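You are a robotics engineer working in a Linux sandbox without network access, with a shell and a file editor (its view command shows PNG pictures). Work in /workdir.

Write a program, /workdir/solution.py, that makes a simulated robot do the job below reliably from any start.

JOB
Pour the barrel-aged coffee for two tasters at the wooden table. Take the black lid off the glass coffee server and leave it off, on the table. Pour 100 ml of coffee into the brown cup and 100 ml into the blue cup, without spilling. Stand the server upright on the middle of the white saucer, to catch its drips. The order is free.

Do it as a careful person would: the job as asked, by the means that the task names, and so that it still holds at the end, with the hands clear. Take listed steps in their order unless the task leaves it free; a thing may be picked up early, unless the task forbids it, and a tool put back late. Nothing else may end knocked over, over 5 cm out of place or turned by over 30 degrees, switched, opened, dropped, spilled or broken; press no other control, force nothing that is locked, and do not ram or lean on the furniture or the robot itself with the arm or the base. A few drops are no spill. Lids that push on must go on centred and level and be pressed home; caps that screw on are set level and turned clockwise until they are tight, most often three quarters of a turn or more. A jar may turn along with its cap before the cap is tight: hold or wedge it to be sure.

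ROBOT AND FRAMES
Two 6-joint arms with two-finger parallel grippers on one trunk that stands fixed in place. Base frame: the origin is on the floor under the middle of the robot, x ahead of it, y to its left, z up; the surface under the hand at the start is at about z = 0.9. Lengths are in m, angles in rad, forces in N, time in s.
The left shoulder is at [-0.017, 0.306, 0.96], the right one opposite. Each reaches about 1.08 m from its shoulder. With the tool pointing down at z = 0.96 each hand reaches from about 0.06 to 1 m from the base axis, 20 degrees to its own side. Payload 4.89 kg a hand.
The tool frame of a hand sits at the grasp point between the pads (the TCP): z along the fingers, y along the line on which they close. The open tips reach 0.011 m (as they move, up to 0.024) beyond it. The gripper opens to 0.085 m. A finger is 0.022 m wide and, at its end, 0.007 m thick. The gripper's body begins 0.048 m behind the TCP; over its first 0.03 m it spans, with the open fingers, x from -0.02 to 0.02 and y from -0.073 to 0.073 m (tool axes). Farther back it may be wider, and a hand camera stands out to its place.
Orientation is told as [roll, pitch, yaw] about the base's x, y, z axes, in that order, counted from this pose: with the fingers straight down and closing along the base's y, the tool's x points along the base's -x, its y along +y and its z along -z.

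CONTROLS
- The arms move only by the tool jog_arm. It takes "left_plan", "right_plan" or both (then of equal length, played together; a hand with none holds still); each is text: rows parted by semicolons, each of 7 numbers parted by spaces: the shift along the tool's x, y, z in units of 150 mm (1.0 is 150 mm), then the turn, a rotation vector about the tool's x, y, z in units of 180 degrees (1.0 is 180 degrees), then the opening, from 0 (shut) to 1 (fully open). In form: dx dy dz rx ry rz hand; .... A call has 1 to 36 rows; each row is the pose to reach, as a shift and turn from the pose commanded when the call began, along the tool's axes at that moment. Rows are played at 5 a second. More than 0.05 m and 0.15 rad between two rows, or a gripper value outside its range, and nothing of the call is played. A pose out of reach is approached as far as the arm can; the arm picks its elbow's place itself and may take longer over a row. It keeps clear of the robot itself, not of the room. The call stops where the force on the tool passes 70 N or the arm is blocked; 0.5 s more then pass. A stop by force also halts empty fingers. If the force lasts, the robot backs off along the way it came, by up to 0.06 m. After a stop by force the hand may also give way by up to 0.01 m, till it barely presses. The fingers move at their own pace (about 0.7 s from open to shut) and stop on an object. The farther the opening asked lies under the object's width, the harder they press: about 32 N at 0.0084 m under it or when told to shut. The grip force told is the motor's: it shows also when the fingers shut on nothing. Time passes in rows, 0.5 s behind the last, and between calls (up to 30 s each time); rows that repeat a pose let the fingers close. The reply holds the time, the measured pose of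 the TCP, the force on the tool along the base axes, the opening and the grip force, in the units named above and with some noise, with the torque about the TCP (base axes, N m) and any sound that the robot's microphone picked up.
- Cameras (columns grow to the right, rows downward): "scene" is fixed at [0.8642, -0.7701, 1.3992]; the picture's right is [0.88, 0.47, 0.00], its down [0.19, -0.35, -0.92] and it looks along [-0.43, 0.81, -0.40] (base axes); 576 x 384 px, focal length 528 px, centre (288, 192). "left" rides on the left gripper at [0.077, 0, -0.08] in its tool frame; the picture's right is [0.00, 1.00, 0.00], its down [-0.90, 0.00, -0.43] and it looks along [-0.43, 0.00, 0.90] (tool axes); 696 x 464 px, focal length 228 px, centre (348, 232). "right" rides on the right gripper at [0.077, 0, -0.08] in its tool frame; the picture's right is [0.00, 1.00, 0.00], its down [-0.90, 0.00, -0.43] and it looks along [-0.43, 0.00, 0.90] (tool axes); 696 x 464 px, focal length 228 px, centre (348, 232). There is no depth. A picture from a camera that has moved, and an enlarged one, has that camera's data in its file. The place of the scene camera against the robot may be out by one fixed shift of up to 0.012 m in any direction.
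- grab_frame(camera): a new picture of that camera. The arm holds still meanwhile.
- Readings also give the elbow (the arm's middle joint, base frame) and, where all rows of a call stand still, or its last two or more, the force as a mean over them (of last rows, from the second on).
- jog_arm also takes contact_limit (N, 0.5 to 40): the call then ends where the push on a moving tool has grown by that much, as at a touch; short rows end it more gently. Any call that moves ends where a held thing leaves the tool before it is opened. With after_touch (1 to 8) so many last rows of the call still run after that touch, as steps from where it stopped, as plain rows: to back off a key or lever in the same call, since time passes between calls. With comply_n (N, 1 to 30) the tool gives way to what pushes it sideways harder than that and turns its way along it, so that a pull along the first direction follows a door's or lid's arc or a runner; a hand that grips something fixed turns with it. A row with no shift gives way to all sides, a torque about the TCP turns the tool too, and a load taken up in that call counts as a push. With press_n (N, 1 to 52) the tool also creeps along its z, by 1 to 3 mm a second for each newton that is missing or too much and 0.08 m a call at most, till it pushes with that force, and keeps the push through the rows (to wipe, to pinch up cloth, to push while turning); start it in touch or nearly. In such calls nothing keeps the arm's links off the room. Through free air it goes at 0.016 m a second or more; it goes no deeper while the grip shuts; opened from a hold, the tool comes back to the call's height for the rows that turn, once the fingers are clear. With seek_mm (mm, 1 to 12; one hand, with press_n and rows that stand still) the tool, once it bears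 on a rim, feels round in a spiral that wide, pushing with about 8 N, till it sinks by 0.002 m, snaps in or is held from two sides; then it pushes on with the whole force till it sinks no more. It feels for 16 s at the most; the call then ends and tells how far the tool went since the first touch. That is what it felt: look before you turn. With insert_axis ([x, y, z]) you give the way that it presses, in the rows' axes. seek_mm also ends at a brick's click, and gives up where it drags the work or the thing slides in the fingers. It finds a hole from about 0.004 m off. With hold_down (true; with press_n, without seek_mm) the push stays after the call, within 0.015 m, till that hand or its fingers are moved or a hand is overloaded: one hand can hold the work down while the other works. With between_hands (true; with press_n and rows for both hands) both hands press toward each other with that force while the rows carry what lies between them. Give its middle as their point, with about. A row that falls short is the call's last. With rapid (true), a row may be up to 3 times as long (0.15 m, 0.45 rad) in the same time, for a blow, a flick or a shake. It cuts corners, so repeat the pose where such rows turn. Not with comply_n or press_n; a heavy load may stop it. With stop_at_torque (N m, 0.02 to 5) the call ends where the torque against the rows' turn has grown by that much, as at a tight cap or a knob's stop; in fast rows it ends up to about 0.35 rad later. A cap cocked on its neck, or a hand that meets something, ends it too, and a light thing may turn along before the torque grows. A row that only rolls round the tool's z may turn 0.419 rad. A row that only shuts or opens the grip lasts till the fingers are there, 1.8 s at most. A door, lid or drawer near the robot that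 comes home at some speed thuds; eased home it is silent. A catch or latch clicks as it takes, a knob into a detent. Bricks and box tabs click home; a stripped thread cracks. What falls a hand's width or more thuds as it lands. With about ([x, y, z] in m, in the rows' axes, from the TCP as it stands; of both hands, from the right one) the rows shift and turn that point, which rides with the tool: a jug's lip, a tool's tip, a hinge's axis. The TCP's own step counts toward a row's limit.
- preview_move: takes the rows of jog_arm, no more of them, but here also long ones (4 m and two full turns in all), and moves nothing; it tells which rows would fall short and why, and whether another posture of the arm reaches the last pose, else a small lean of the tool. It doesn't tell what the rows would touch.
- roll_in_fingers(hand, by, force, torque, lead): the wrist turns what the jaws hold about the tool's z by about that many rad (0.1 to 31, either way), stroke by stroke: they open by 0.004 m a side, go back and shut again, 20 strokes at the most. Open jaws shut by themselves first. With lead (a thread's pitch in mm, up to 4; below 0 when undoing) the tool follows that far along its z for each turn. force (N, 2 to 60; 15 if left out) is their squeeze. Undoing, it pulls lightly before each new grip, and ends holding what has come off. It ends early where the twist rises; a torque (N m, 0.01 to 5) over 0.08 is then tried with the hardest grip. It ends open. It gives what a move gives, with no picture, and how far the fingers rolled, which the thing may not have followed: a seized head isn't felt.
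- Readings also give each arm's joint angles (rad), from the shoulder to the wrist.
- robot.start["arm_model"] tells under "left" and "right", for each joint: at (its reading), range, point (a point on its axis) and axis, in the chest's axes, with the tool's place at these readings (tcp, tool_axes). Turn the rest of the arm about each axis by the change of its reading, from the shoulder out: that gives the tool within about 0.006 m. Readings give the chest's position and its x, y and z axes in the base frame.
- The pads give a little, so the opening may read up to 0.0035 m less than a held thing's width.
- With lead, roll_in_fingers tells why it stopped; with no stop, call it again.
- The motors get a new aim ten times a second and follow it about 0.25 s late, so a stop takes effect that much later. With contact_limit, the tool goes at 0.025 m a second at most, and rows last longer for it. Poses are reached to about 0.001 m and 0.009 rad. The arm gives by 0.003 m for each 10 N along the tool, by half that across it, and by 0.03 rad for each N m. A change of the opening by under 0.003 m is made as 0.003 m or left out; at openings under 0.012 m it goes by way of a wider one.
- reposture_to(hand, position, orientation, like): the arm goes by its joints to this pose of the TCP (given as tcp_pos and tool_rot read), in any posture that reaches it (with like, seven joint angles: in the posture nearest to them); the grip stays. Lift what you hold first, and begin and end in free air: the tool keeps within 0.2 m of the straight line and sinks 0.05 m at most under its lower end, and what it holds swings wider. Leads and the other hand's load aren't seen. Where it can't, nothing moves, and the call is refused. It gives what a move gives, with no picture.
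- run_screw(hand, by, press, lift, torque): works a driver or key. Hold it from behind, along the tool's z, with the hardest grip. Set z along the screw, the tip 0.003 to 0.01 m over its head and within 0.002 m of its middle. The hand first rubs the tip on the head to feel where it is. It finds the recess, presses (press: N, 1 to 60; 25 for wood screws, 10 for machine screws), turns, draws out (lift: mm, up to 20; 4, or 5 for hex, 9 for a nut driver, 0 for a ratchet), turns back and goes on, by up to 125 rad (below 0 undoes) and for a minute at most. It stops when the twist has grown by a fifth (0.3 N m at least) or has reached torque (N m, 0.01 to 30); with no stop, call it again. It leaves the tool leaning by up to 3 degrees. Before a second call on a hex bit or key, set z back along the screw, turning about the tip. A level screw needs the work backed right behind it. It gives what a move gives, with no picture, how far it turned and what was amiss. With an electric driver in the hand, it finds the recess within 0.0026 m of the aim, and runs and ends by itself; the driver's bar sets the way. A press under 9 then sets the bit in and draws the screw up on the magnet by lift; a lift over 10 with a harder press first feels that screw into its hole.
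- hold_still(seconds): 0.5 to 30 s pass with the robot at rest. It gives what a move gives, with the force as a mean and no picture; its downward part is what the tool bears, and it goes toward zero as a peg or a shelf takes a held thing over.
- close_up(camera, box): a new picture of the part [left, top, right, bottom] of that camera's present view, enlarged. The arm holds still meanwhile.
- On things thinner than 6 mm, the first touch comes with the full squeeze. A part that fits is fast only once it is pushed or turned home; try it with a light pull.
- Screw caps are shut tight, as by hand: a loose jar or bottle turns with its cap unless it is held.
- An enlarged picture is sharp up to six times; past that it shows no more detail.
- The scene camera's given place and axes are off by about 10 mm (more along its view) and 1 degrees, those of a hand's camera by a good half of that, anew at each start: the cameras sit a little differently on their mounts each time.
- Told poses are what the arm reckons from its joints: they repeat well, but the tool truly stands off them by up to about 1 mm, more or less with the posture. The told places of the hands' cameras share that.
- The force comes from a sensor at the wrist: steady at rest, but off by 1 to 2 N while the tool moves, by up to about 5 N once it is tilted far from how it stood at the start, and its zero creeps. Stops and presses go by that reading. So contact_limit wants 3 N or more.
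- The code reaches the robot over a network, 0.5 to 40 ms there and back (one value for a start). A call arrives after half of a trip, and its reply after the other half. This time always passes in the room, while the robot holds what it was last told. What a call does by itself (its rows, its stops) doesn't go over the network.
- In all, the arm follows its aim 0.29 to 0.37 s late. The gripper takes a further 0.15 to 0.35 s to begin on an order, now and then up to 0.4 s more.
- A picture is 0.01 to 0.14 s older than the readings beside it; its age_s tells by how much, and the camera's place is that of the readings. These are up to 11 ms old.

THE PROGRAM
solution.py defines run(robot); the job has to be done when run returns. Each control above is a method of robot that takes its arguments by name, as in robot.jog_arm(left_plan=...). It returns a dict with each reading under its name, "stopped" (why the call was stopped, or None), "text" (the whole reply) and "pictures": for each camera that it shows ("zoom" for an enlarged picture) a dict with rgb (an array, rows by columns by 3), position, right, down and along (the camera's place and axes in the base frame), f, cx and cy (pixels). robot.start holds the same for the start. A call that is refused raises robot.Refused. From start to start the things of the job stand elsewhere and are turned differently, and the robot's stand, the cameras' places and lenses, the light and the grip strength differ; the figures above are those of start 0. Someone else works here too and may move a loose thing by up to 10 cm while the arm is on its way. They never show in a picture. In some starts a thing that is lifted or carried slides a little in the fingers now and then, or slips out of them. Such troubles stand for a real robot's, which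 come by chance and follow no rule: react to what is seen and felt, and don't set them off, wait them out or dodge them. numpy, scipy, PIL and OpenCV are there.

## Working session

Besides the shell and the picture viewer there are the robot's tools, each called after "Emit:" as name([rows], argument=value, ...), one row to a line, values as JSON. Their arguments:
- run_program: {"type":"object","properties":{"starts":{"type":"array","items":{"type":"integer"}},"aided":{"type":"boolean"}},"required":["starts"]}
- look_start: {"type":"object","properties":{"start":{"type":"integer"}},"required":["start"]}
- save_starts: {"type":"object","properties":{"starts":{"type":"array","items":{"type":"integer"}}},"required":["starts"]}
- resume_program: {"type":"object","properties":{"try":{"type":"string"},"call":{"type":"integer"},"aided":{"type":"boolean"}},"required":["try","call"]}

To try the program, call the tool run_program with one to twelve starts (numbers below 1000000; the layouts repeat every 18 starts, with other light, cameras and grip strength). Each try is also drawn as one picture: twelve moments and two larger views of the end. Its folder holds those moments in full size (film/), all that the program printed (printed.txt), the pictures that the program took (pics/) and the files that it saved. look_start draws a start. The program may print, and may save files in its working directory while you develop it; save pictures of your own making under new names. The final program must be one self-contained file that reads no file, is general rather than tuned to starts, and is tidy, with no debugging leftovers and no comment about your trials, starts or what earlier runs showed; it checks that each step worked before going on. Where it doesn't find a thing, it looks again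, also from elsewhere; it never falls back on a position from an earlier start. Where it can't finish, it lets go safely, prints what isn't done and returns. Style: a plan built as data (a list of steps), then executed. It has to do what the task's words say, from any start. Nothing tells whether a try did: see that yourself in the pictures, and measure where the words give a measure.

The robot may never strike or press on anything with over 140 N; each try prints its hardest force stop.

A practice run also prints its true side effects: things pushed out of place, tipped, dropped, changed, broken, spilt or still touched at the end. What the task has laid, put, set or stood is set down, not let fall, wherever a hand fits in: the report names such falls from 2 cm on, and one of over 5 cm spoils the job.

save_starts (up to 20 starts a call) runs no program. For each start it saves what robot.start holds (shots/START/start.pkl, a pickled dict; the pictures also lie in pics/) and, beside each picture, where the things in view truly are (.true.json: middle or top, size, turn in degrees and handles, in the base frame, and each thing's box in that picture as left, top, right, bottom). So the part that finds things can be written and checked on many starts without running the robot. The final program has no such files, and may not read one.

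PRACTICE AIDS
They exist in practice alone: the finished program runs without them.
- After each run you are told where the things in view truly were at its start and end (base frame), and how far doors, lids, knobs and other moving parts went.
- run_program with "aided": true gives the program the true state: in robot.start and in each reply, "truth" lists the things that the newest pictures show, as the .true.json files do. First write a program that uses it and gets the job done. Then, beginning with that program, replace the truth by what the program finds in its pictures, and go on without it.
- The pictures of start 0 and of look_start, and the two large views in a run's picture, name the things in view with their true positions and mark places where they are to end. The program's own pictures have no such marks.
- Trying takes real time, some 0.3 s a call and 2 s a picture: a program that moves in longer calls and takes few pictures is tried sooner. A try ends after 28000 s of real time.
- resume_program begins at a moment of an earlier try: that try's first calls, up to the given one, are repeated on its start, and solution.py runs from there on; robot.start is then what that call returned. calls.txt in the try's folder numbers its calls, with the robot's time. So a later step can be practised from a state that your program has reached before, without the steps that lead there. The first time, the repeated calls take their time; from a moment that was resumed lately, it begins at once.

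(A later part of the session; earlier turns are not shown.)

```bash
cd /workdir && cat src/c_vision.py
```

```text
# ---------------------------------------------------------------- the things
# Each has its frame at the middle of its foot. The server's x points to its handle.

CUP_RADIUS, CUP_HEIGHT = 0.0495, 0.058
SAUCER_RADIUS, SAUCER_HEIGHT = 0.0745, 0.019
KNOB_RADIUS, KNOB_LAID = 0.0228, 0.02
TUBE_RADIUS = 0.0046
HANDLE = np.array([[0.0592, 0, 0.1088], [0.0678, 0, 0.1018], [0.0745, 0, 0.0898], [0.0772, 0, 0.0779],
                   [0.0791, 0, 0.062], [0.077, 0, 0.0505], [0.0705, 0, 0.0418]])
# Outline of the server's black collar: radius, height, points, far (1) or near (-1) half, outer (1) or inner (-1) edge.
COLLAR_ARCS = [(0.0426, 0.1074, 36, 1, 1), (0.0412, 0.1074, 72, -1, -1),
               (0.0434, 0.085, 72, -1, 1), (0.0412, 0.085, 72, 1, -1)]
# Inside of a cup: height, radius and the millilitres that wet the wall up to there.
CUP_WALL = np.array([[0.006, 0.022, 0], [0.011, 0.031, 8], [0.017, 0.0352, 27], [0.02, 0.0368, 39],
                     [0.026, 0.0399, 66], [0.032, 0.0422, 97.5], [0.038, 0.0437, 131], [0.053, 0.0457, 225]])
RIMS = {"cup": (CUP_RADIUS, CUP_HEIGHT), "saucer": (SAUCER_RADIUS, SAUCER_HEIGHT)}

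# Corners of an open finger's pad, along its outline in the hand's camera.
PAD_CORNERS = np.array([[0.0087, 0.05, 0.0105], [0.0087, 0.0425, 0.0105], [-0.011, 0.0427, 0.0105],
                        [-0.011, 0.0427, -0.02]])

HOOKED = pose([0.0765, 0, 0.08])  # where the fingers hold the handle

# How far a fit may move a thing along and about its own axes.
SLIDING = np.array([0.03, 0.03, 0, 0, 0, 0])
TURNING = np.array([0.03, 0.03, 0, 0, 0, 0.3])
IN_HAND = np.array([0.002, 0.003, 0.004, 0.15, 0.1, 0.15])
RIM_PLAY = np.array([0.03, 0.03, 0.005, 0, 0, 0])
MOUNT_PLAY = np.array([0.005, 0.005, 0.005, 0.01, 0.01, 0.01])


def standing(x, y, azimuth=0.0, z=TABLE_Z):
    return pose(vec(x, y, z)) @ turn(Z, azimuth)


def azimuth_of(frame):
    return math.atan2(frame[1, 0], frame[0, 0])


def upright(frame, z):
    return standing(*frame[:2, 3], azimuth_of(frame), z)


def circle(radius, height, eye, count=72):
    """Points of a level circle and, for each, the way out of its outline as seen from eye."""
    out = heading(np.linspace(0, 2 * np.pi, count, endpoint=False))
    points = radius * out + height * Z
    across = unit(np.cross(points - eye, np.cross(Z, out)))
    return points, across * np.sign(dot(across, out))[:, None]


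def tube(line, radius, eye, count=24):
    """The same for both flanks of a tube along a line."""
    at = np.linspace(0, len(line) - 1, count)
    middle, tangent = (np.stack([np.interp(at, np.arange(len(line)), c) for c in a.T], -1)
                       for a in (line, np.gradient(line, axis=0)))
    across = unit(np.cross(tangent, middle - eye))
    across = np.concatenate([across, -across])
    return np.tile(middle, (2, 1)) + radius * across, across


def finger_outline(eye):
    """The same for the pads of the open fingers, in the tool's frame."""
    points, across = [], []
    for side, (start, end) in itertools.product((1, -1), zip(PAD_CORNERS, PAD_CORNERS[1:])):
        line = np.linspace(start, end, 12)[2:-2] * (1, side, 1)
        points.append(line)
        across.append(side * unit(np.cross(line - eye, line[1] - line[0])))
    return np.concatenate(points), np.concatenate(across)


def outline(kind, eye):
    """The outline by which a thing is measured, in its own frame."""
    if kind == "fingers":
        return finger_outline(eye)
    if kind in RIMS:
        return circle(*RIMS[kind], eye)
    if kind == "lid":
        return circle(KNOB_RADIUS, KNOB_LAID, eye)
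    parts = [tube(HANDLE, TUBE_RADIUS, eye)] if kind == "server" else []
    for radius, height, count, side, outward in COLLAR_ARCS:
        points, across = circle(radius, height, eye, count)
        shows = dot(points[:, :2], points[:, :2] - eye[:2]) * side > 0
        parts.append((points[shows], outward * across[shows]))
    return tuple(np.concatenate(p) for p in zip(*parts))


# ---------------------------------------------------------------- pictures

def ramp(value, low, high):
    return np.clip((value - low) / (high - low), 0, 1).astype(np.float32)


def pooled(maps, doubt):
    """Mean of the maps that know a cell, drawn toward zero where few do."""
    return np.nansum(maps, 0) / (np.isfinite(maps).sum(0) + doubt)


class View:
    """A picture with its camera. mounts holds the corrections found for the cameras' told places."""

    def __init__(self, camera, picture, mounts, opening=None, wood_colour=None):
        self.camera, self.mounts, self.opening = camera, mounts, opening
        self.rgb = np.asarray(picture["rgb"], np.float32)
        self.f, self.centre = picture["f"], np.array([picture["cx"], picture["cy"]])
        axes = np.column_stack([picture[k] for k in ("right", "down", "along")])
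        self.told = pose(picture["position"], Rotation.from_matrix(axes).as_matrix())
        if wood_colour is None:
            r, g, b = np.moveaxis(self.rgb, -1, 0)
            warm = (r > 80) & (g < r) & (g > 0.55 * r) & (b < 0.62 * r)
            wood_colour = np.median(self.rgb[warm], axis=0) if warm.sum() > 500 else np.array([190, 140, 60])
        self.wood_colour = wood_colour

    @property
    def frame(self):
        return self.told @ nudge(self.mounts[self.camera])

    @property
    def eye(self):
        return self.frame[:3, 3]

    def project(self, points):
        local = (points - self.eye) @ self.frame[:3, :3]
        depth = np.where(local[..., 2:] > 0.01, local[..., 2:], np.nan)
        return self.centre + self.f * local[..., :2] / depth

    @cached_property
    def open_sight(self):
        """Where the picture is not covered by its own hand."""
        rows, columns = np.indices(self.rgb.shape[:2])
        if self.opening is None:
            return np.ones(rows.shape, bool)
        tips = np.array([[0.011, 0, 0.024 - 0.0135 * (self.opening / FULL_OPENING) ** 2]])
        column, row = self.project(apply(self.told @ np.linalg.inv(CAMERA_MOUNT), tips))[0]
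        aside, below = np.abs(columns - column) - 2100 * self.opening / 2, rows - row + 6
        fingers = (below > 0) & (aside > -26) & (aside < 36 + np.maximum(0.8 * below, 2.4 * below - 70))
        return ~fingers & (rows < 375)

    def sample(self, image, points, own_hand=False):
        """Values of an image of this view at points in space; NaN where these are out of sight."""
        pixels = np.nan_to_num(self.project(points) - 0.5, nan=-9).astype(np.float32)
        source = np.where(self.open_sight | own_hand, image, np.nan).astype(np.float32)
        return cv2.remap(source, pixels, None, cv2.INTER_LINEAR, borderValue=np.nan)

    @cached_property
    def tone(self):
        """Log of each colour, relative to the table's wood."""
        return np.log((cv2.GaussianBlur(self.rgb, (0, 0), 0.7) + 8) / (self.wood_colour + 8))

    @cached_property
    def pale(self):
        return ramp(self.tone[..., 2] - self.tone[..., 0], 0.3, 0.6) * ramp(self.tone[..., 2], 0.1, 0.4)

    @cached_property
    def dark(self):
        return ramp(self.tone[..., 0], -0.6, -1.1)

    @cached_property
    def green(self):
        red, green, blue = np.moveaxis(self.tone, -1, 0)
        return ramp(green - red, 0.55, 0.75) * ramp(blue - green, 1.0, 0.8)

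    @cached_property
    def wood(self):
        red, green, blue = np.moveaxis(self.tone, -1, 0)
        return ramp(blue - red, 0.62, 0.45) * ramp(red, -0.8, -0.55) * ramp(np.abs(green - red), 0.25, 0.15)


@dataclass
class Edges:
    """Found edges: each says that a point of the thing lies in a plane through the camera."""
    view: View
    points: np.ndarray
    planes: np.ndarray
    share: float

    def misses(self, frame, mount=None):
        """By how many pixels the outline of a thing at frame lies outside each edge."""
        camera = self.view.frame if mount is None else self.view.told @ nudge(mount)
        local = apply(np.linalg.inv(camera) @ frame, self.points)
        return dot(self.planes, local) / norm(local) * min(self.view.f, 600)


def find_edges(view, kind, frame, reach):
    """Search the outline of a thing, expected at frame, up to reach across."""
    own, across = outline(kind, apply(np.linalg.inv(frame), view.eye[None])[0])
    points, across = apply(frame, own), across @ frame[:3, :3].T
    step = 0.4 * np.median(norm(points - view.eye)) / view.f
    count = int(reach / step) + 4
    lines = points[:, None] + across[:, None] * step * np.arange(-count, count + 1)[:, None]
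    red, _, blue = np.moveaxis(view.rgb / view.wood_colour[0], -1, 0)
    image = red - blue if kind == "fingers" else -blue if kind in RIMS else 1.5 * np.sqrt(red + 0.03)
    profile = view.sample(image, lines, kind == "fingers")  # lower on the thing than round it
    seen = np.isfinite(profile).all(1)
    rise = ndimage.gaussian_filter1d(np.nan_to_num(profile), 1.5, order=1, mode="nearest")
    peaks = np.where(rise[:, 1:-1] >= np.maximum(rise[:, :-2], rise[:, 2:]), rise[:, 1:-1], 0)
    best = np.argmax(peaks * np.hanning(4 * count - 1)[count:-count], 1) + 1
    before, peak, after = (rise[np.arange(len(best)), best + k] for k in (-1, 0, 1))
    good = seen & (peaks[np.arange(len(best)), best - 1] > 0.018)
    fine = 0.5 * (before - after) / np.minimum(before - 2 * peak + after, -1e-9)
    rays = unit(points + across * (step * (best + fine - count))[:, None] - view.eye)
    planes = unit(across - dot(across, rays)[:, None] * rays) @ view.frame[:3, :3]
    return Edges(view, own[good], planes[good], good.mean())


def fit_outline(views, kind, frame, reaches=(0.01, 0.004, 0.002), play=SLIDING, pivot=np.eye(4)):
    """Move a thing onto its edges. Gives its frame and, for the best view, the share of edges that agree."""
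    free = play > 0
    for reach in reaches:
        found = [find_edges(v, kind, frame, reach) for v in views]

        def moved(p, start=frame):
            return start @ pivot @ nudge(np.diag(play)[:, free] @ p) @ np.linalg.inv(pivot)

        def misses(p):
            return np.concatenate([e.misses(moved(p)) for e in found] + [p])

        frame = moved(least_squares(misses, np.zeros(free.sum()), loss="cauchy", f_scale=250 * reach).x)
    return frame, max(e.share * np.mean(np.abs(e.misses(frame)) < 1.0) if e.share else 0.0 for e in found)


def handle_azimuth(views, frame):
    """The way that the server's handle points, and how clearly it shows."""
    azimuths = rad(np.arange(0, 360, 2))
    frames = standing(*frame[:2, 3], azimuths, frame[2, 3])
    line = apply(frames, np.concatenate([HANDLE[1:-1], (HANDLE[1:-2] + HANDLE[2:-1]) / 2]))
    contrasts = []
    for view in views:
        across = unit(np.cross(apply(frames, HANDLE[[4]]) - apply(frames, HANDLE[[1]]), line - view.eye))
        on, *beside = (view.sample(view.tone[..., 0], line + k * across) for k in (0, 0.01, -0.01))
        contrast = (np.clip(np.maximum(*beside) - on, 0, 0.6) + np.clip(np.minimum(*beside) - on, -0.3, 0.6)
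                    - np.clip(on + 1.2, 0, 0.8))
        contrasts.append(np.where(np.isfinite(contrast).mean(1) > 0.5, pooled(contrast.T, 0.1), np.nan))
    score = pooled(contrasts, 0.15 * len(views))
    return azimuths[np.argmax(score)], score.max()


def fit_standing(views, frame):
    """Like fit_outline, for the standing server with its handle any way round."""
    fits = []
    for reaches in ((0.012, 0.005), (0.004,)):
        collar, _ = fit_outline(views, "collar", frame, reaches)
        azimuth, clarity = handle_azimuth(views, collar)
        turned = standing(*collar[:2, 3], azimuth, frame[2, 3])
        server, share = fit_outline(views, "server", turned, (0.006, 0.002), TURNING)
        fits.append((server, share * (clarity > 0.3)))
    return max(fits, key=lambda fit: fit[1])


def fit_held(view, frame):
    """Like fit_outline, for the server that may have swung about its handle."""
    swings = [HOOKED @ turn(X, roll) @ turn(Z, yaw) @ np.linalg.inv(HOOKED)
              for roll, yaw in itertools.product(rad([0, -12, 12]), repeat=2)]
    fits = [fit_outline([view], "server", frame @ swing, (0.01, 0.004, 0.002), IN_HAND, HOOKED) for swing in swings]
    return max(fits, key=lambda fit: fit[1] - 2 * norm(offset(frame @ HOOKED, fit[0] @ HOOKED)[:3]))


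def far_wall(cup, eyes, count, heights):
    """For each eye, points on the cup's inside that faces it: count columns of these heights."""
    away = cup[:3, 3] - eyes
    out = heading(np.arctan2(away[..., 1:2], away[..., :1]) + rad(np.linspace(-60, 60, count)))
    return cup[:3, 3] + out[..., None, :] * np.interp(heights, *CUP_WALL.T[:2])[:, None] + heights[:, None] * Z


def coffee_in(view, cup, obstacles):
    """The millilitres in a cup, from how high the coffee reaches on its far wall where no obstacle hides that."""
    cup, share = fit_outline([view], "cup", cup, (0.006, 0.002, 0.001), RIM_PLAY)
    heights = np.arange(CUP_WALL[-1, 0], CUP_WALL[0, 0], -0.0001)
    wall = far_wall(cup, view.eye, 61, heights)
    shade = view.sample(view.rgb[..., 1], wall)
    white = shade[:, :30].mean(1)
    clear = in_sight(view.eye, wall[:, :300:60], *obstacles).all(1)
    usable = clear & (white > 0.55 * view.wood_colour[1]) & np.isfinite(shade).all(1)
    if share < 0.25 or usable.sum() < 10:
        raise Trouble("the inside of the cup is not in sight")
    rays = view.eye - wall
    exits = wall + rays * ((CUP_HEIGHT - heights) / rays[..., 2])[..., None]
    hidden = norm(exits[..., :2] - cup[:2, 3]) > CUP_RADIUS - 0.004
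    profile = np.ma.median(np.ma.array(shade / white[:, None], mask=hidden)[usable], 0).filled(1)
    if profile.min() > 0.35:
        return 0.0
    dry = max(np.argmax(profile <= 0.35) - 45, 0)  # on the wall above the meniscus
    level = heights[dry + np.argmax(profile[dry:] < 0.75 * profile[dry])]
    return float(np.interp(level, *CUP_WALL.T[::2]))


# ---------------------------------------------------------------- searching the table

CELL = 0.004
GRID = np.stack(np.meshgrid(np.arange(0.1, 1.3, CELL), np.arange(-0.65, 0.65, CELL), indexing="ij"), -1)


def layer(height):
    return vec(GRID[..., 0], GRID[..., 1], TABLE_Z + height)


def ring_mean(values, inner, outer):
    """Mean of a grid over a ring round each cell; NaN where less than 60 % of the ring is known."""
    span = np.arange(-int(outer / CELL), int(outer / CELL) + 1) * CELL
    distance = np.hypot(*np.meshgrid(span, span))
    ring = ((distance >= inner) & (distance <= outer)).astype(np.float32)
    known = cv2.filter2D(np.isfinite(values).astype(np.float32), -1, ring, borderType=cv2.BORDER_CONSTANT)
    total = cv2.filter2D(np.nan_to_num(values), -1, ring, borderType=cv2.BORDER_CONSTANT)
    return np.where(known > 0.6 * ring.sum(), total / np.maximum(known, 1), np.nan)


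def likeness(view, kind):
    """For each cell, how much the view looks as if the thing stood there."""
    if kind in RIMS:
        radius, height = RIMS[kind]
        pale = view.sample(view.pale, layer(height))
        return ring_mean(pale, radius - 0.011, radius - 0.002) - ring_mean(pale, radius + 0.004, radius + 0.014)
    if kind == "lid":
        dark = view.sample(view.dark, layer(KNOB_LAID))
        return ring_mean(dark, 0, KNOB_RADIUS - 0.002) - 2 * ring_mean(dark, 0.047, 0.06)
    collar = view.sample(view.dark, layer(0.1))
    return (ring_mean(collar, 0.034, 0.043) + ring_mean(view.sample(view.dark, layer(0.015)), 0, 0.05)) / 2 \
        - 0.8 * ring_mean(collar, 0.085, 0.11)


def search(views, kind, count=1, slack=0.0, allowed=True):
    """The likeliest places of a thing, as (x, y) and likeness."""
    size = 2 * int(slack / CELL) + 1
    maps = [likeness(v, kind) for v in views]
    maps = [np.where(np.isfinite(m), ndimage.maximum_filter(np.nan_to_num(m, nan=-1), size), np.nan) for m in maps]
    score = ndimage.gaussian_filter(pooled(maps, 0.15 * len(views)), 0.8) * allowed
    places = []
    for _ in range(count):
        best = np.unravel_index(np.argmax(score), score.shape)
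        places.append((GRID[best], score[best]))
        score = np.where(norm(GRID - GRID[best]) < 0.09, 0, score)
    return places


def finger_edges(views):
    """The tool's pose and the edges of its open fingers, from one hand's views merged for the most wood behind."""
    merged, pictures = copy.copy(views[0]), np.array([view.rgb for view in views])
    merged.rgb = np.take_along_axis(pictures, (pictures[..., :1] - pictures[..., 2:]).argmax(0)[None], 0)[0]
    tool = merged.told @ np.linalg.inv(CAMERA_MOUNT)
    seen, share = fit_outline([merged], "fingers", tool, (0.013, 0.008, 0.004, 0.002), MOUNT_PLAY)
    return [(tool, find_edges(merged, "fingers", seen, 0.003))] if share > 0.7 else []


def calibrate(views, things, mounts):
    """Fit the cameras' true mounts to their own open fingers and to round things (kind, frame) on the table."""
    fingers = [found for hand in HANDS for found in finger_edges([v for v in views if v.camera == hand])]
    frames = [frame for _, frame in things]
    for reach in (0.004, 0.0025):
        rims = []
        for view, (i, (kind, _)) in itertools.product(views, enumerate(things)):
            seen, share = fit_outline([view], kind, frames[i], (0.02, 0.008, reach))
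            if share > 0.6 and norm(seen[:2, 3] - frames[i][:2, 3]) < 5 * reach + 0.005:
                rims.append((i, find_edges(view, kind, seen, reach)))

        def misses(p):
            mount, blur = dict(zip(HANDS, p[:12].reshape(2, 6))), dict(zip(HANDS, 100 * p[12:16].reshape(2, 2)))
            places = standing(*p[16:].reshape(-1, 2).T)
            return np.concatenate(
                [e.misses(places[i], mount[e.view.camera]) - blur[e.view.camera][0] for i, e in rims]
                + [2 * (e.misses(tool, mount[e.view.camera]) - blur[e.view.camera][1]) for tool, e in fingers]
                + [six / MOUNT_PLAY for six in mount.values()] + list(blur.values()))

        start = np.concatenate([mounts[hand] for hand in HANDS] + [np.zeros(4)] + [f[:2, 3] for f in frames])
        fit = least_squares(misses, start, loss="soft_l1", f_scale=0.4, x_scale=0.01).x
        mounts.update(zip(HANDS, fit[:12].reshape(2, 6)))
        frames = standing(*fit[16:].reshape(-1, 2).T)


def spot(views, kind, allowed=True, guesses=()):
    """The frame of a thing that the views show within the allowed cells, or None."""
    if kind == "server":
        places = [standing(*xy) for xy, _ in search(views, kind, 4, allowed=allowed)]
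        fits = [fit_standing(views, frame) for frame in (*places, *guesses)]
    else:
        fits = [fit_outline(views, kind, standing(*xy)) for xy, score in search(views, kind, allowed=allowed)
                if score > 0.35]
    frame, share = max(fits, key=lambda fit: fit[1], default=(None, 0))
    return frame if share > 0.33 else None


def find_bag(views):
    """Where the tall green coffee bag stands, or None: below its green, a column that hides the wood."""
    green = pooled([ring_mean(v.sample(v.green, layer(0.16)), 0, 0.04) for v in views], 0.15 * len(views))
    if green.max() < 0.08:
        return None
    solid = sum(pooled([ring_mean(1 - v.sample(v.wood, layer(height)), 0, 0.04) for v in views], 0.3)
                for height in (0.02, 0.06, 0.1, 0.14, 0.17))
    return GRID[np.unravel_index(np.argmax(solid * (green > 0.4 * green.max())), green.shape)]


def bare_table(views):
    """The cells where most views show bare wood."""
    return pooled([v.sample(v.wood, layer(0)) for v in views], 0.3) > 0.45


def cells_near(frame, distance):
    return norm(GRID - frame[:2, 3]) < distance
```

```bash
cd /workdir && cat src/d_body.py src/e_planning.py
```

```text
# ---------------------------------------------------------------- the robot's controls

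ROW_UNITS = np.repeat([0.15, np.pi], 3)
BRISK, CALM, SLOW = np.array([0.035, 0.11]), np.array([0.02, 0.06]), np.array([0.005, 0.02])  # m and rad a row


def row_count(steps, pace):
    return np.maximum(norm(steps[..., :3]) / pace[0], norm(steps[..., 3:]) / pace[1])


class Body:
    """The robot in terms of poses, joints and views."""

    def __init__(self, robot):
        self.robot, self.readings = robot, dict(robot.start)
        self.opening = {hand: min(self.width(hand), FULL_OPENING) for hand in HANDS}
        self.mounts = {hand: np.zeros(6) for hand in HANDS}
        self.wood_colour = {}

    def call(self, control, **arguments):
        try:
            reply = getattr(self.robot, control)(**arguments)
        except self.robot.Refused as refusal:
            raise Trouble(f"{control} was refused: {refusal}") from None
        self.readings.update(reply)
        return reply

    def joints(self, hand):
        return np.delete(self.readings[f"{hand}_joint angles"], 2)

    def wrist(self, hand):
        return 1 if self.joints(hand)[4] > 0 else -1

    def width(self, hand):
        return self.readings[f"{hand}_gripper_width"]

    def tool(self, hand):
        axes = Rotation.from_euler("xyz", self.readings[f"{hand}_tool_rot"]).as_matrix()
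        return pose(self.readings[f"{hand}_tcp_pos"], axes) @ FINGERS_DOWN

    def jog(self, hand, steps, rest=2, touch=None):
        """Play steps from the commanded pose and rest at the last. Tells whether a touch ended them."""
        rows = np.column_stack([steps / ROW_UNITS, np.full(len(steps), self.opening[hand] / FULL_OPENING)])
        rows = [" ".join(f"{value:.5f}" for value in row) for row in rows]
        arguments = {f"{hand}_plan": ";".join(rows + rows[-1:] * rest)}
        if steps.any() and "fall short" in self.call("preview_move", **arguments)["text"]:
            raise NoWay(f"the {hand} arm would fall short")
        if touch:
            arguments["contact_limit"] = touch
        stopped = self.call("jog_arm", **arguments)["stopped"]
        if not stopped or touch and "as much as was asked" in stopped:
            return bool(stopped)
        raise Trouble(stopped) if "left the tool" in stopped else Bump(stopped)

    def follow(self, hand, path, pace, touch=None):
        """Move through a chain of tool poses. Tells whether a touch ended the move."""
        path = np.concatenate([self.tool(hand)[None], path])
        length = np.concatenate([[0], np.cumsum(row_count(offset(path[:-1], path[1:]), pace))])
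        marks = np.linspace(0, length[-1], int(length[-1]) + 2)[1:]
        index, part = np.divmod(np.interp(marks, length, np.arange(len(path))).clip(0, len(path) - 1.0001), 1)
        rows = np.array([path[i] @ nudge(offset(path[i], path[i + 1]) * t) for i, t in zip(index.astype(int), part)])
        for chunk in np.array_split(rows, math.ceil(len(rows) / min(34, int(3 / pace[1])))):
            if self.jog(hand, offset(self.tool(hand), chunk), touch=touch):
                return True
            if norm(offset(self.tool(hand), chunk[-1])[:3]) > 0.02:
                raise Bump(f"the {hand} arm fell short of its aim")
        return False

    def line(self, hand, target, pace=CALM, touch=None):
        return self.follow(hand, between(self.tool(hand), target, 8)[1:], pace, touch)

    def shift(self, hand, by, pace=CALM, touch=None):
        return self.line(hand, pose(by) @ self.tool(hand), pace, touch)

    def settle(self, hand, target):
        """Take out what a long move has left of error."""
        if row_count(offset(self.tool(hand), target), np.array([0.001, 0.012])) > 1:
            self.line(hand, target)

    def grip(self, hand, opening):
        """Move the fingers and give the width at which they end."""
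        self.opening[hand] = opening
        self.jog(hand, np.zeros((1, 6)), rest=4)
        return self.width(hand)

    def wait(self, seconds):
        self.call("hold_still", seconds=seconds)

    def reposture(self, hand, q):
        tool = forward(hand, q)
        orientation = Rotation.from_matrix((tool @ FINGERS_DOWN)[:3, :3]).as_euler("xyz")
        self.call("reposture_to", hand=hand, position=tool[:3, 3].tolist(), orientation=orientation.tolist(),
                  like=np.insert(q, 2, 0).tolist())
        if np.abs(self.joints(hand) - q).max() > 0.2:
            raise Trouble(f"the {hand} wrist did not turn over")

    def look(self, hand):
        picture = self.call("grab_frame", camera=hand)["pictures"][hand]
        return View(hand, picture, self.mounts, self.width(hand), self.wood_colour.get(hand))

    def zoom(self, view, point, radius):
        """A new, enlarged picture of the surroundings of a point that a view shows."""
        middle = view.project(point)
        extent = np.abs(view.project(point + radius * view.frame[:3, :2].T) - middle).max()
        half = np.array([1.5, 1]) * max(extent, 39)
        middle = np.clip(middle, half, 2 * view.centre - half)
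        box = np.concatenate([middle - half, middle + half]).round().astype(int).tolist()
        picture = self.call("close_up", camera=view.camera, box=box)["pictures"]["zoom"]
        return View(view.camera, picture, self.mounts, None, view.wood_colour)


# ---------------------------------------------------------------- finding room and ways

TABLE_POST = (10.2, 0.0, 10.0, TABLE_Z + 0.015)  # as high as the flat things on it
POLE_POST = (0.03, 0.0, 0.05, 2.0)
SERVER_BALLS = np.array([[*(0.045 * heading(a) + 0.018 * Z), 0.019] for a in rad(np.arange(0, 360, 45))]
                        + [[0, 0, 0.05, 0.052], [0, 0, 0.09, 0.047]])
ENOUGH, AMPLE = 0.008, 0.04  # gaps to plan with
REGRIP, HOPELESS = 0.3, 99  # Choices are weighed by risks: that of a new grip on the server, that of a dead end.
SAUCER, TABLE = 2, 3  # where the server may stop, besides the cups 0 and 1
LEVEL = pose(axes=np.array([[0.0, 0, 1], [0, -1, 0], [1, 0, 0]]))  # fingers along x, camera on top
LOOK_BACK = pose(axes=np.column_stack([Y, -Z, -X]))  # an upright camera that looks along -x
STAND_OFF = 0.07  # from where a hand measures the handle
LIP = np.array([-0.052, 0, 0.119])
POUR_TILTS = rad([0, 8, 16, 24, 32, 40, 50, 60, 70, 82, 94])
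LIP_HEIGHTS = np.array([0.21, 0.2, 0.191, 0.181, 0.164, 0.145, 0.12, 0.103, 0.093, 0.09, 0.09])
AZIMUTHS = rad(np.arange(0, 360, 10))


def other(hand):
    return HANDS[hand == "left"]


def up(height):
    return pose(height * Z)


def back(distance):
    return pose(-distance * Z)


def tightness(ease):
    """The risk of working with so little room."""
    return np.where(ease > 0.003, 8 * np.maximum(AMPLE - ease, 0) + 150 * np.maximum(ENOUGH - ease, 0), np.inf)


def covering(hand, q, opening, grip=None):
    """Centres and radii of the balls round an arm, and round the server if it is held with grip."""
    centres = arm_balls(hand, q, opening)
    if grip is None:
        return centres, ARM_RADII
    server = apply(forward(hand, q) @ np.linalg.inv(grip), SERVER_BALLS[:, :3])
    return np.concatenate([centres, server], -2), np.concatenate([ARM_RADII, SERVER_BALLS[:, 3]])


@dataclass
class Space:
    """What one arm has to keep clear of."""
    hand: str
    posts: np.ndarray
    centres: np.ndarray
    radii: np.ndarray
    opening: float = 0.01

    def balls(self):
        """Centres and radii of balls over all that stands taller than the cups."""
        tall = [(x, y, z, radius) for x, y, radius, top in self.posts[2:] for z in np.arange(TABLE_Z + 0.07, top, 0.04)]
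        balls = np.vstack([np.column_stack([self.centres, self.radii]), *tall])
        return balls[:, :3], balls[:, 3]

    def gap(self, q, grip=None):
        """The narrowest gap for each set of joints; -1 where they are out of reach."""
        reachable = np.isfinite(q[..., 0])
        gaps = np.full(reachable.shape, -1.0)
        if reachable.any():
            centres, radii = covering(self.hand, q[reachable], self.opening, grip)
            gaps[reachable] = np.minimum.reduce([
                post_gap(centres[:, 1:], radii[1:], self.posts),
                ball_gap(centres, radii, self.centres, self.radii) - 0.015,
                ball_gap(centres[:, 27:], radii[27:], centres[:, :17], radii[:17]) - 0.008,
                ball_gap(centres[:, 19:27], radii[19:27], centres[:, :7], radii[:7])])
        return gaps

    def ease(self, q, grip=None):
        """Like gap, but also small where a joint is near its limit."""
        return np.fmin(self.gap(q, grip), ENOUGH + 0.12 * (joint_room(q) - 0.1))

    def chain_ease(self, chains, grip=None):
        """The least ease along each chain of joints; below zero where a chain breaks."""
        ease = np.where((np.abs(np.diff(chains, axis=-2)) < 0.9).all((-2, -1)), 1.0, -1.0)
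        for q in np.moveaxis(chains, -2, 0):
            ease[ease > 0] = np.minimum(ease[ease > 0], self.ease(q[ease > 0], grip))
        return ease

    def route(self, start, goal, joints, spread, grip=None):
        """A clear chain of joints from start to goal, both given as parameters of the function joints."""
        end_gaps = self.gap(joints(np.array([start, goal])), grip)
        random = np.random.default_rng(0)

        def clear(a, b, margin):
            path = np.linspace(*np.broadcast_arrays(a, b), 30, axis=-2)
            needed = np.minimum.reduce([gap - 0.003 + 0.025 * norm((path - end) / spread)
                                        for gap, end in zip(end_gaps, (start, goal))])
            q = joints(path)
            smooth = (np.abs(np.diff(q, axis=-2)) < 0.5).all((-2, -1))
            return smooth & (self.gap(q, grip) > np.minimum(needed, margin)).all(-1)

        for margin, scale in ((0.035, 0.0), (0.035, 0.5), (0.03, 1.2), (0.012, 0.7), (0.012, 2.0)):
            count = 80 if scale else 1
            outs, ins = (end + scale * spread * random.normal(size=(count, len(start))) for end in (start, goal))
            outs, ins = outs[clear(start, outs, margin)], ins[clear(ins, goal, margin)]
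            pairs = random.permutation(np.column_stack(combos(np.arange(len(outs)), np.arange(len(ins)))))[:200]
            ways = np.stack(np.broadcast_arrays(start, outs[pairs[:, 0]], ins[pairs[:, 1]], goal), 1)
            ways = ways[clear(ways[:, 1], ways[:, 2], margin)]
            if len(ways):
                way = ways[np.argmin(norm(np.diff(ways, axis=1) / spread).sum(1))]
                return joints(np.concatenate([np.linspace(a, b, 30) for a, b in zip(way, way[1:])]))
        raise NoWay(f"no clear way for the {self.hand} arm")


@dataclass(frozen=True)
class Hold:
    """A way to hold the server: an arm, its wrist's posture and the tool's pose in the server's frame."""
    hand: str
    wrist: int
    grip: np.ndarray
    stages: tuple  # (opening, distance short of the grip): the fingers go in, and shut, stage by stage
    untwist: np.ndarray  # from the grip to the pose in which the fingers go in and out
    risk: float

    def joints(self, frames):
        return inverse(self.hand, self.wrist, frames @ self.grip)

    def entering(self, frames, distance=STAND_OFF):
        """The joints on the fingers' way to the handle."""
        return inverse(self.hand, self.wrist, frames @ self.grip @ self.untwist @ back(distance))

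    def ease_standing(self, space, frames):
        """How freely the hand comes to, and lifts, the server that stands at frames."""
        above = up(0.04) @ frames
        return space.chain_ease(np.stack([self.entering(above), self.entering(frames), self.entering(frames, 0),
                                          self.joints(frames), self.joints(above)], -2))

    def branch(self, q):
        """Numbers the ranges of joints (0 to 2) between which the wrist cannot carry the server upright."""
        half_turns = np.round(np.nan_to_num(q[..., 5]) / np.pi)
        passes_over = (half_turns == 1) & (self.wrist == 1 and self.grip[2, 2] < -0.3)
        return np.where(passes_over, 1, half_turns + 1).astype(int)


def hook(hand, wrist, side, pitch, slant):
    """One finger through the handle's ring and one outside it. The thin tips centre the ring for the thicker rest."""
    depth = 0.004 + 0.012 * pitch
    grip, entry = (HOOKED @ turn(Y, -rad(10)) @ turn(Z, side * (np.pi / 2 + angle)) @ turn(Y, pitch) @ LEVEL
                   @ back(depth) for angle in (slant, max(slant, 0)))
    risk = (np.interp(pitch, rad([0, 8, 16, 23, 30]), [0.02, 0, 0.02, 0.12, 0.5])
            + np.interp(slant, SLANTS, [0, 0.06, 0.16, 0.38, 0.95]))
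    return Hold(hand, wrist, grip, ((0.021, 0.018 - depth), (0.0145, 0)), np.linalg.inv(grip) @ entry, risk)


def pinch(hand, tilt, roll):
    """The handle's flanks between the fingers, from above: enough to slide the server, not to lift it."""
    grip = pose([0.074, 0, 0.096]) @ turn(Y, tilt) @ FINGERS_DOWN @ turn(Z, roll) @ back(0.014)
    return Hold(hand, 1, grip, ((0.03, 0),), np.eye(4), 0.1 * abs(tilt))


# A steep hook does not go deep into the ring. In one that slants away from the glass the ring tends to turn off the
# finger. The steadiest is twisted the other way once it is shut, so that the glass leans on the knuckle.
SLANTS = rad([-6, 0, 12, 18, 24])
HOOKS = [hook(*way) for way in itertools.product(HANDS, (1, -1), (1, -1), rad([0, 8, 16, 23, 30]), SLANTS)]
PINCHES = [pinch(*way) for way in itertools.product(HANDS, rad([-25, -12, 0, 12, 25]), (0, np.pi))]


def beside_cup(cup, azimuth, lift):
    """The upright server's frame before it pours into a cup, with its handle toward azimuth."""
    lip = vec(*cup[:2, 3], TABLE_Z + LIP_HEIGHTS[0] + lift) + 0.02 * heading(azimuth)
    return pose(lip) @ turn(Z, azimuth) @ pose(-LIP)


def tilted(frame, tilts):
    """The server's frames as it tips from frame, with its lip sinking straight down."""
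    sink = LIP_HEIGHTS[0] - np.interp(tilts, POUR_TILTS, LIP_HEIGHTS)
    return frame[..., None, :, :] @ pose(LIP - sink[:, None] * Z) @ turn(Y, -tilts) @ pose(-LIP)


def next_goals(goals):
    return [goal for goal in goals if goal != SAUCER] or goals


def outlook(risks, stops, goals):
    """For each hold (row) and stop (column): the least risk of meeting all goals if the server goes there next."""
    totals = np.full(risks.shape, np.inf)
    for goal in next_goals(goals):
        rest = [g for g in goals if g != goal]
        after = outlook(risks, stops, rest).min(1, keepdims=True) if rest else 0
        totals = np.where(stops == goal, risks + after, totals)
    for _ in range(3):
        taken_anew = (risks + totals.min(1, keepdims=True)).min(0)
        totals = np.where(stops == TABLE, risks + REGRIP + taken_anew.clip(max=HOPELESS), totals)
    return totals


@lru_cache(16)
def viewpoints(hand, *point):
    """Joints at which a hand's camera has a point in its picture, shuffled; the camera's places; their costs."""
    grid = combos(rad(np.arange(0, 360, 20)), rad([36, 47, 58, 69]), [0.25, 0.33, 0.43, 0.55],
                  rad([0, 90, 180, 270]), np.arange(4), (1, -1))
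    azimuth, elevation, distance, roll, aim, wrist = grid
    aside, down = rad([[0, 32, -32, 0], [0, 10, 10, 28]])[:, aim]
    cameras = (pose(point) @ turn(Z, azimuth) @ turn(Y, -elevation) @ pose(distance[:, None] * X)
               @ LOOK_BACK @ turn(Z, roll) @ turn(X, -down) @ turn(Y, aside))
    q = inverse(hand, wrist, cameras @ np.linalg.inv(CAMERA_MOUNT))
    cost = 0.06 * distance + 0.03 * np.abs(elevation - rad(50)) + 0.005 * (aim > 0)
    chosen = np.random.default_rng(0).permutation(np.flatnonzero(joint_room(q) > 0.25))
    return q[chosen], cameras[chosen, :3, 3], cost[chosen]
```

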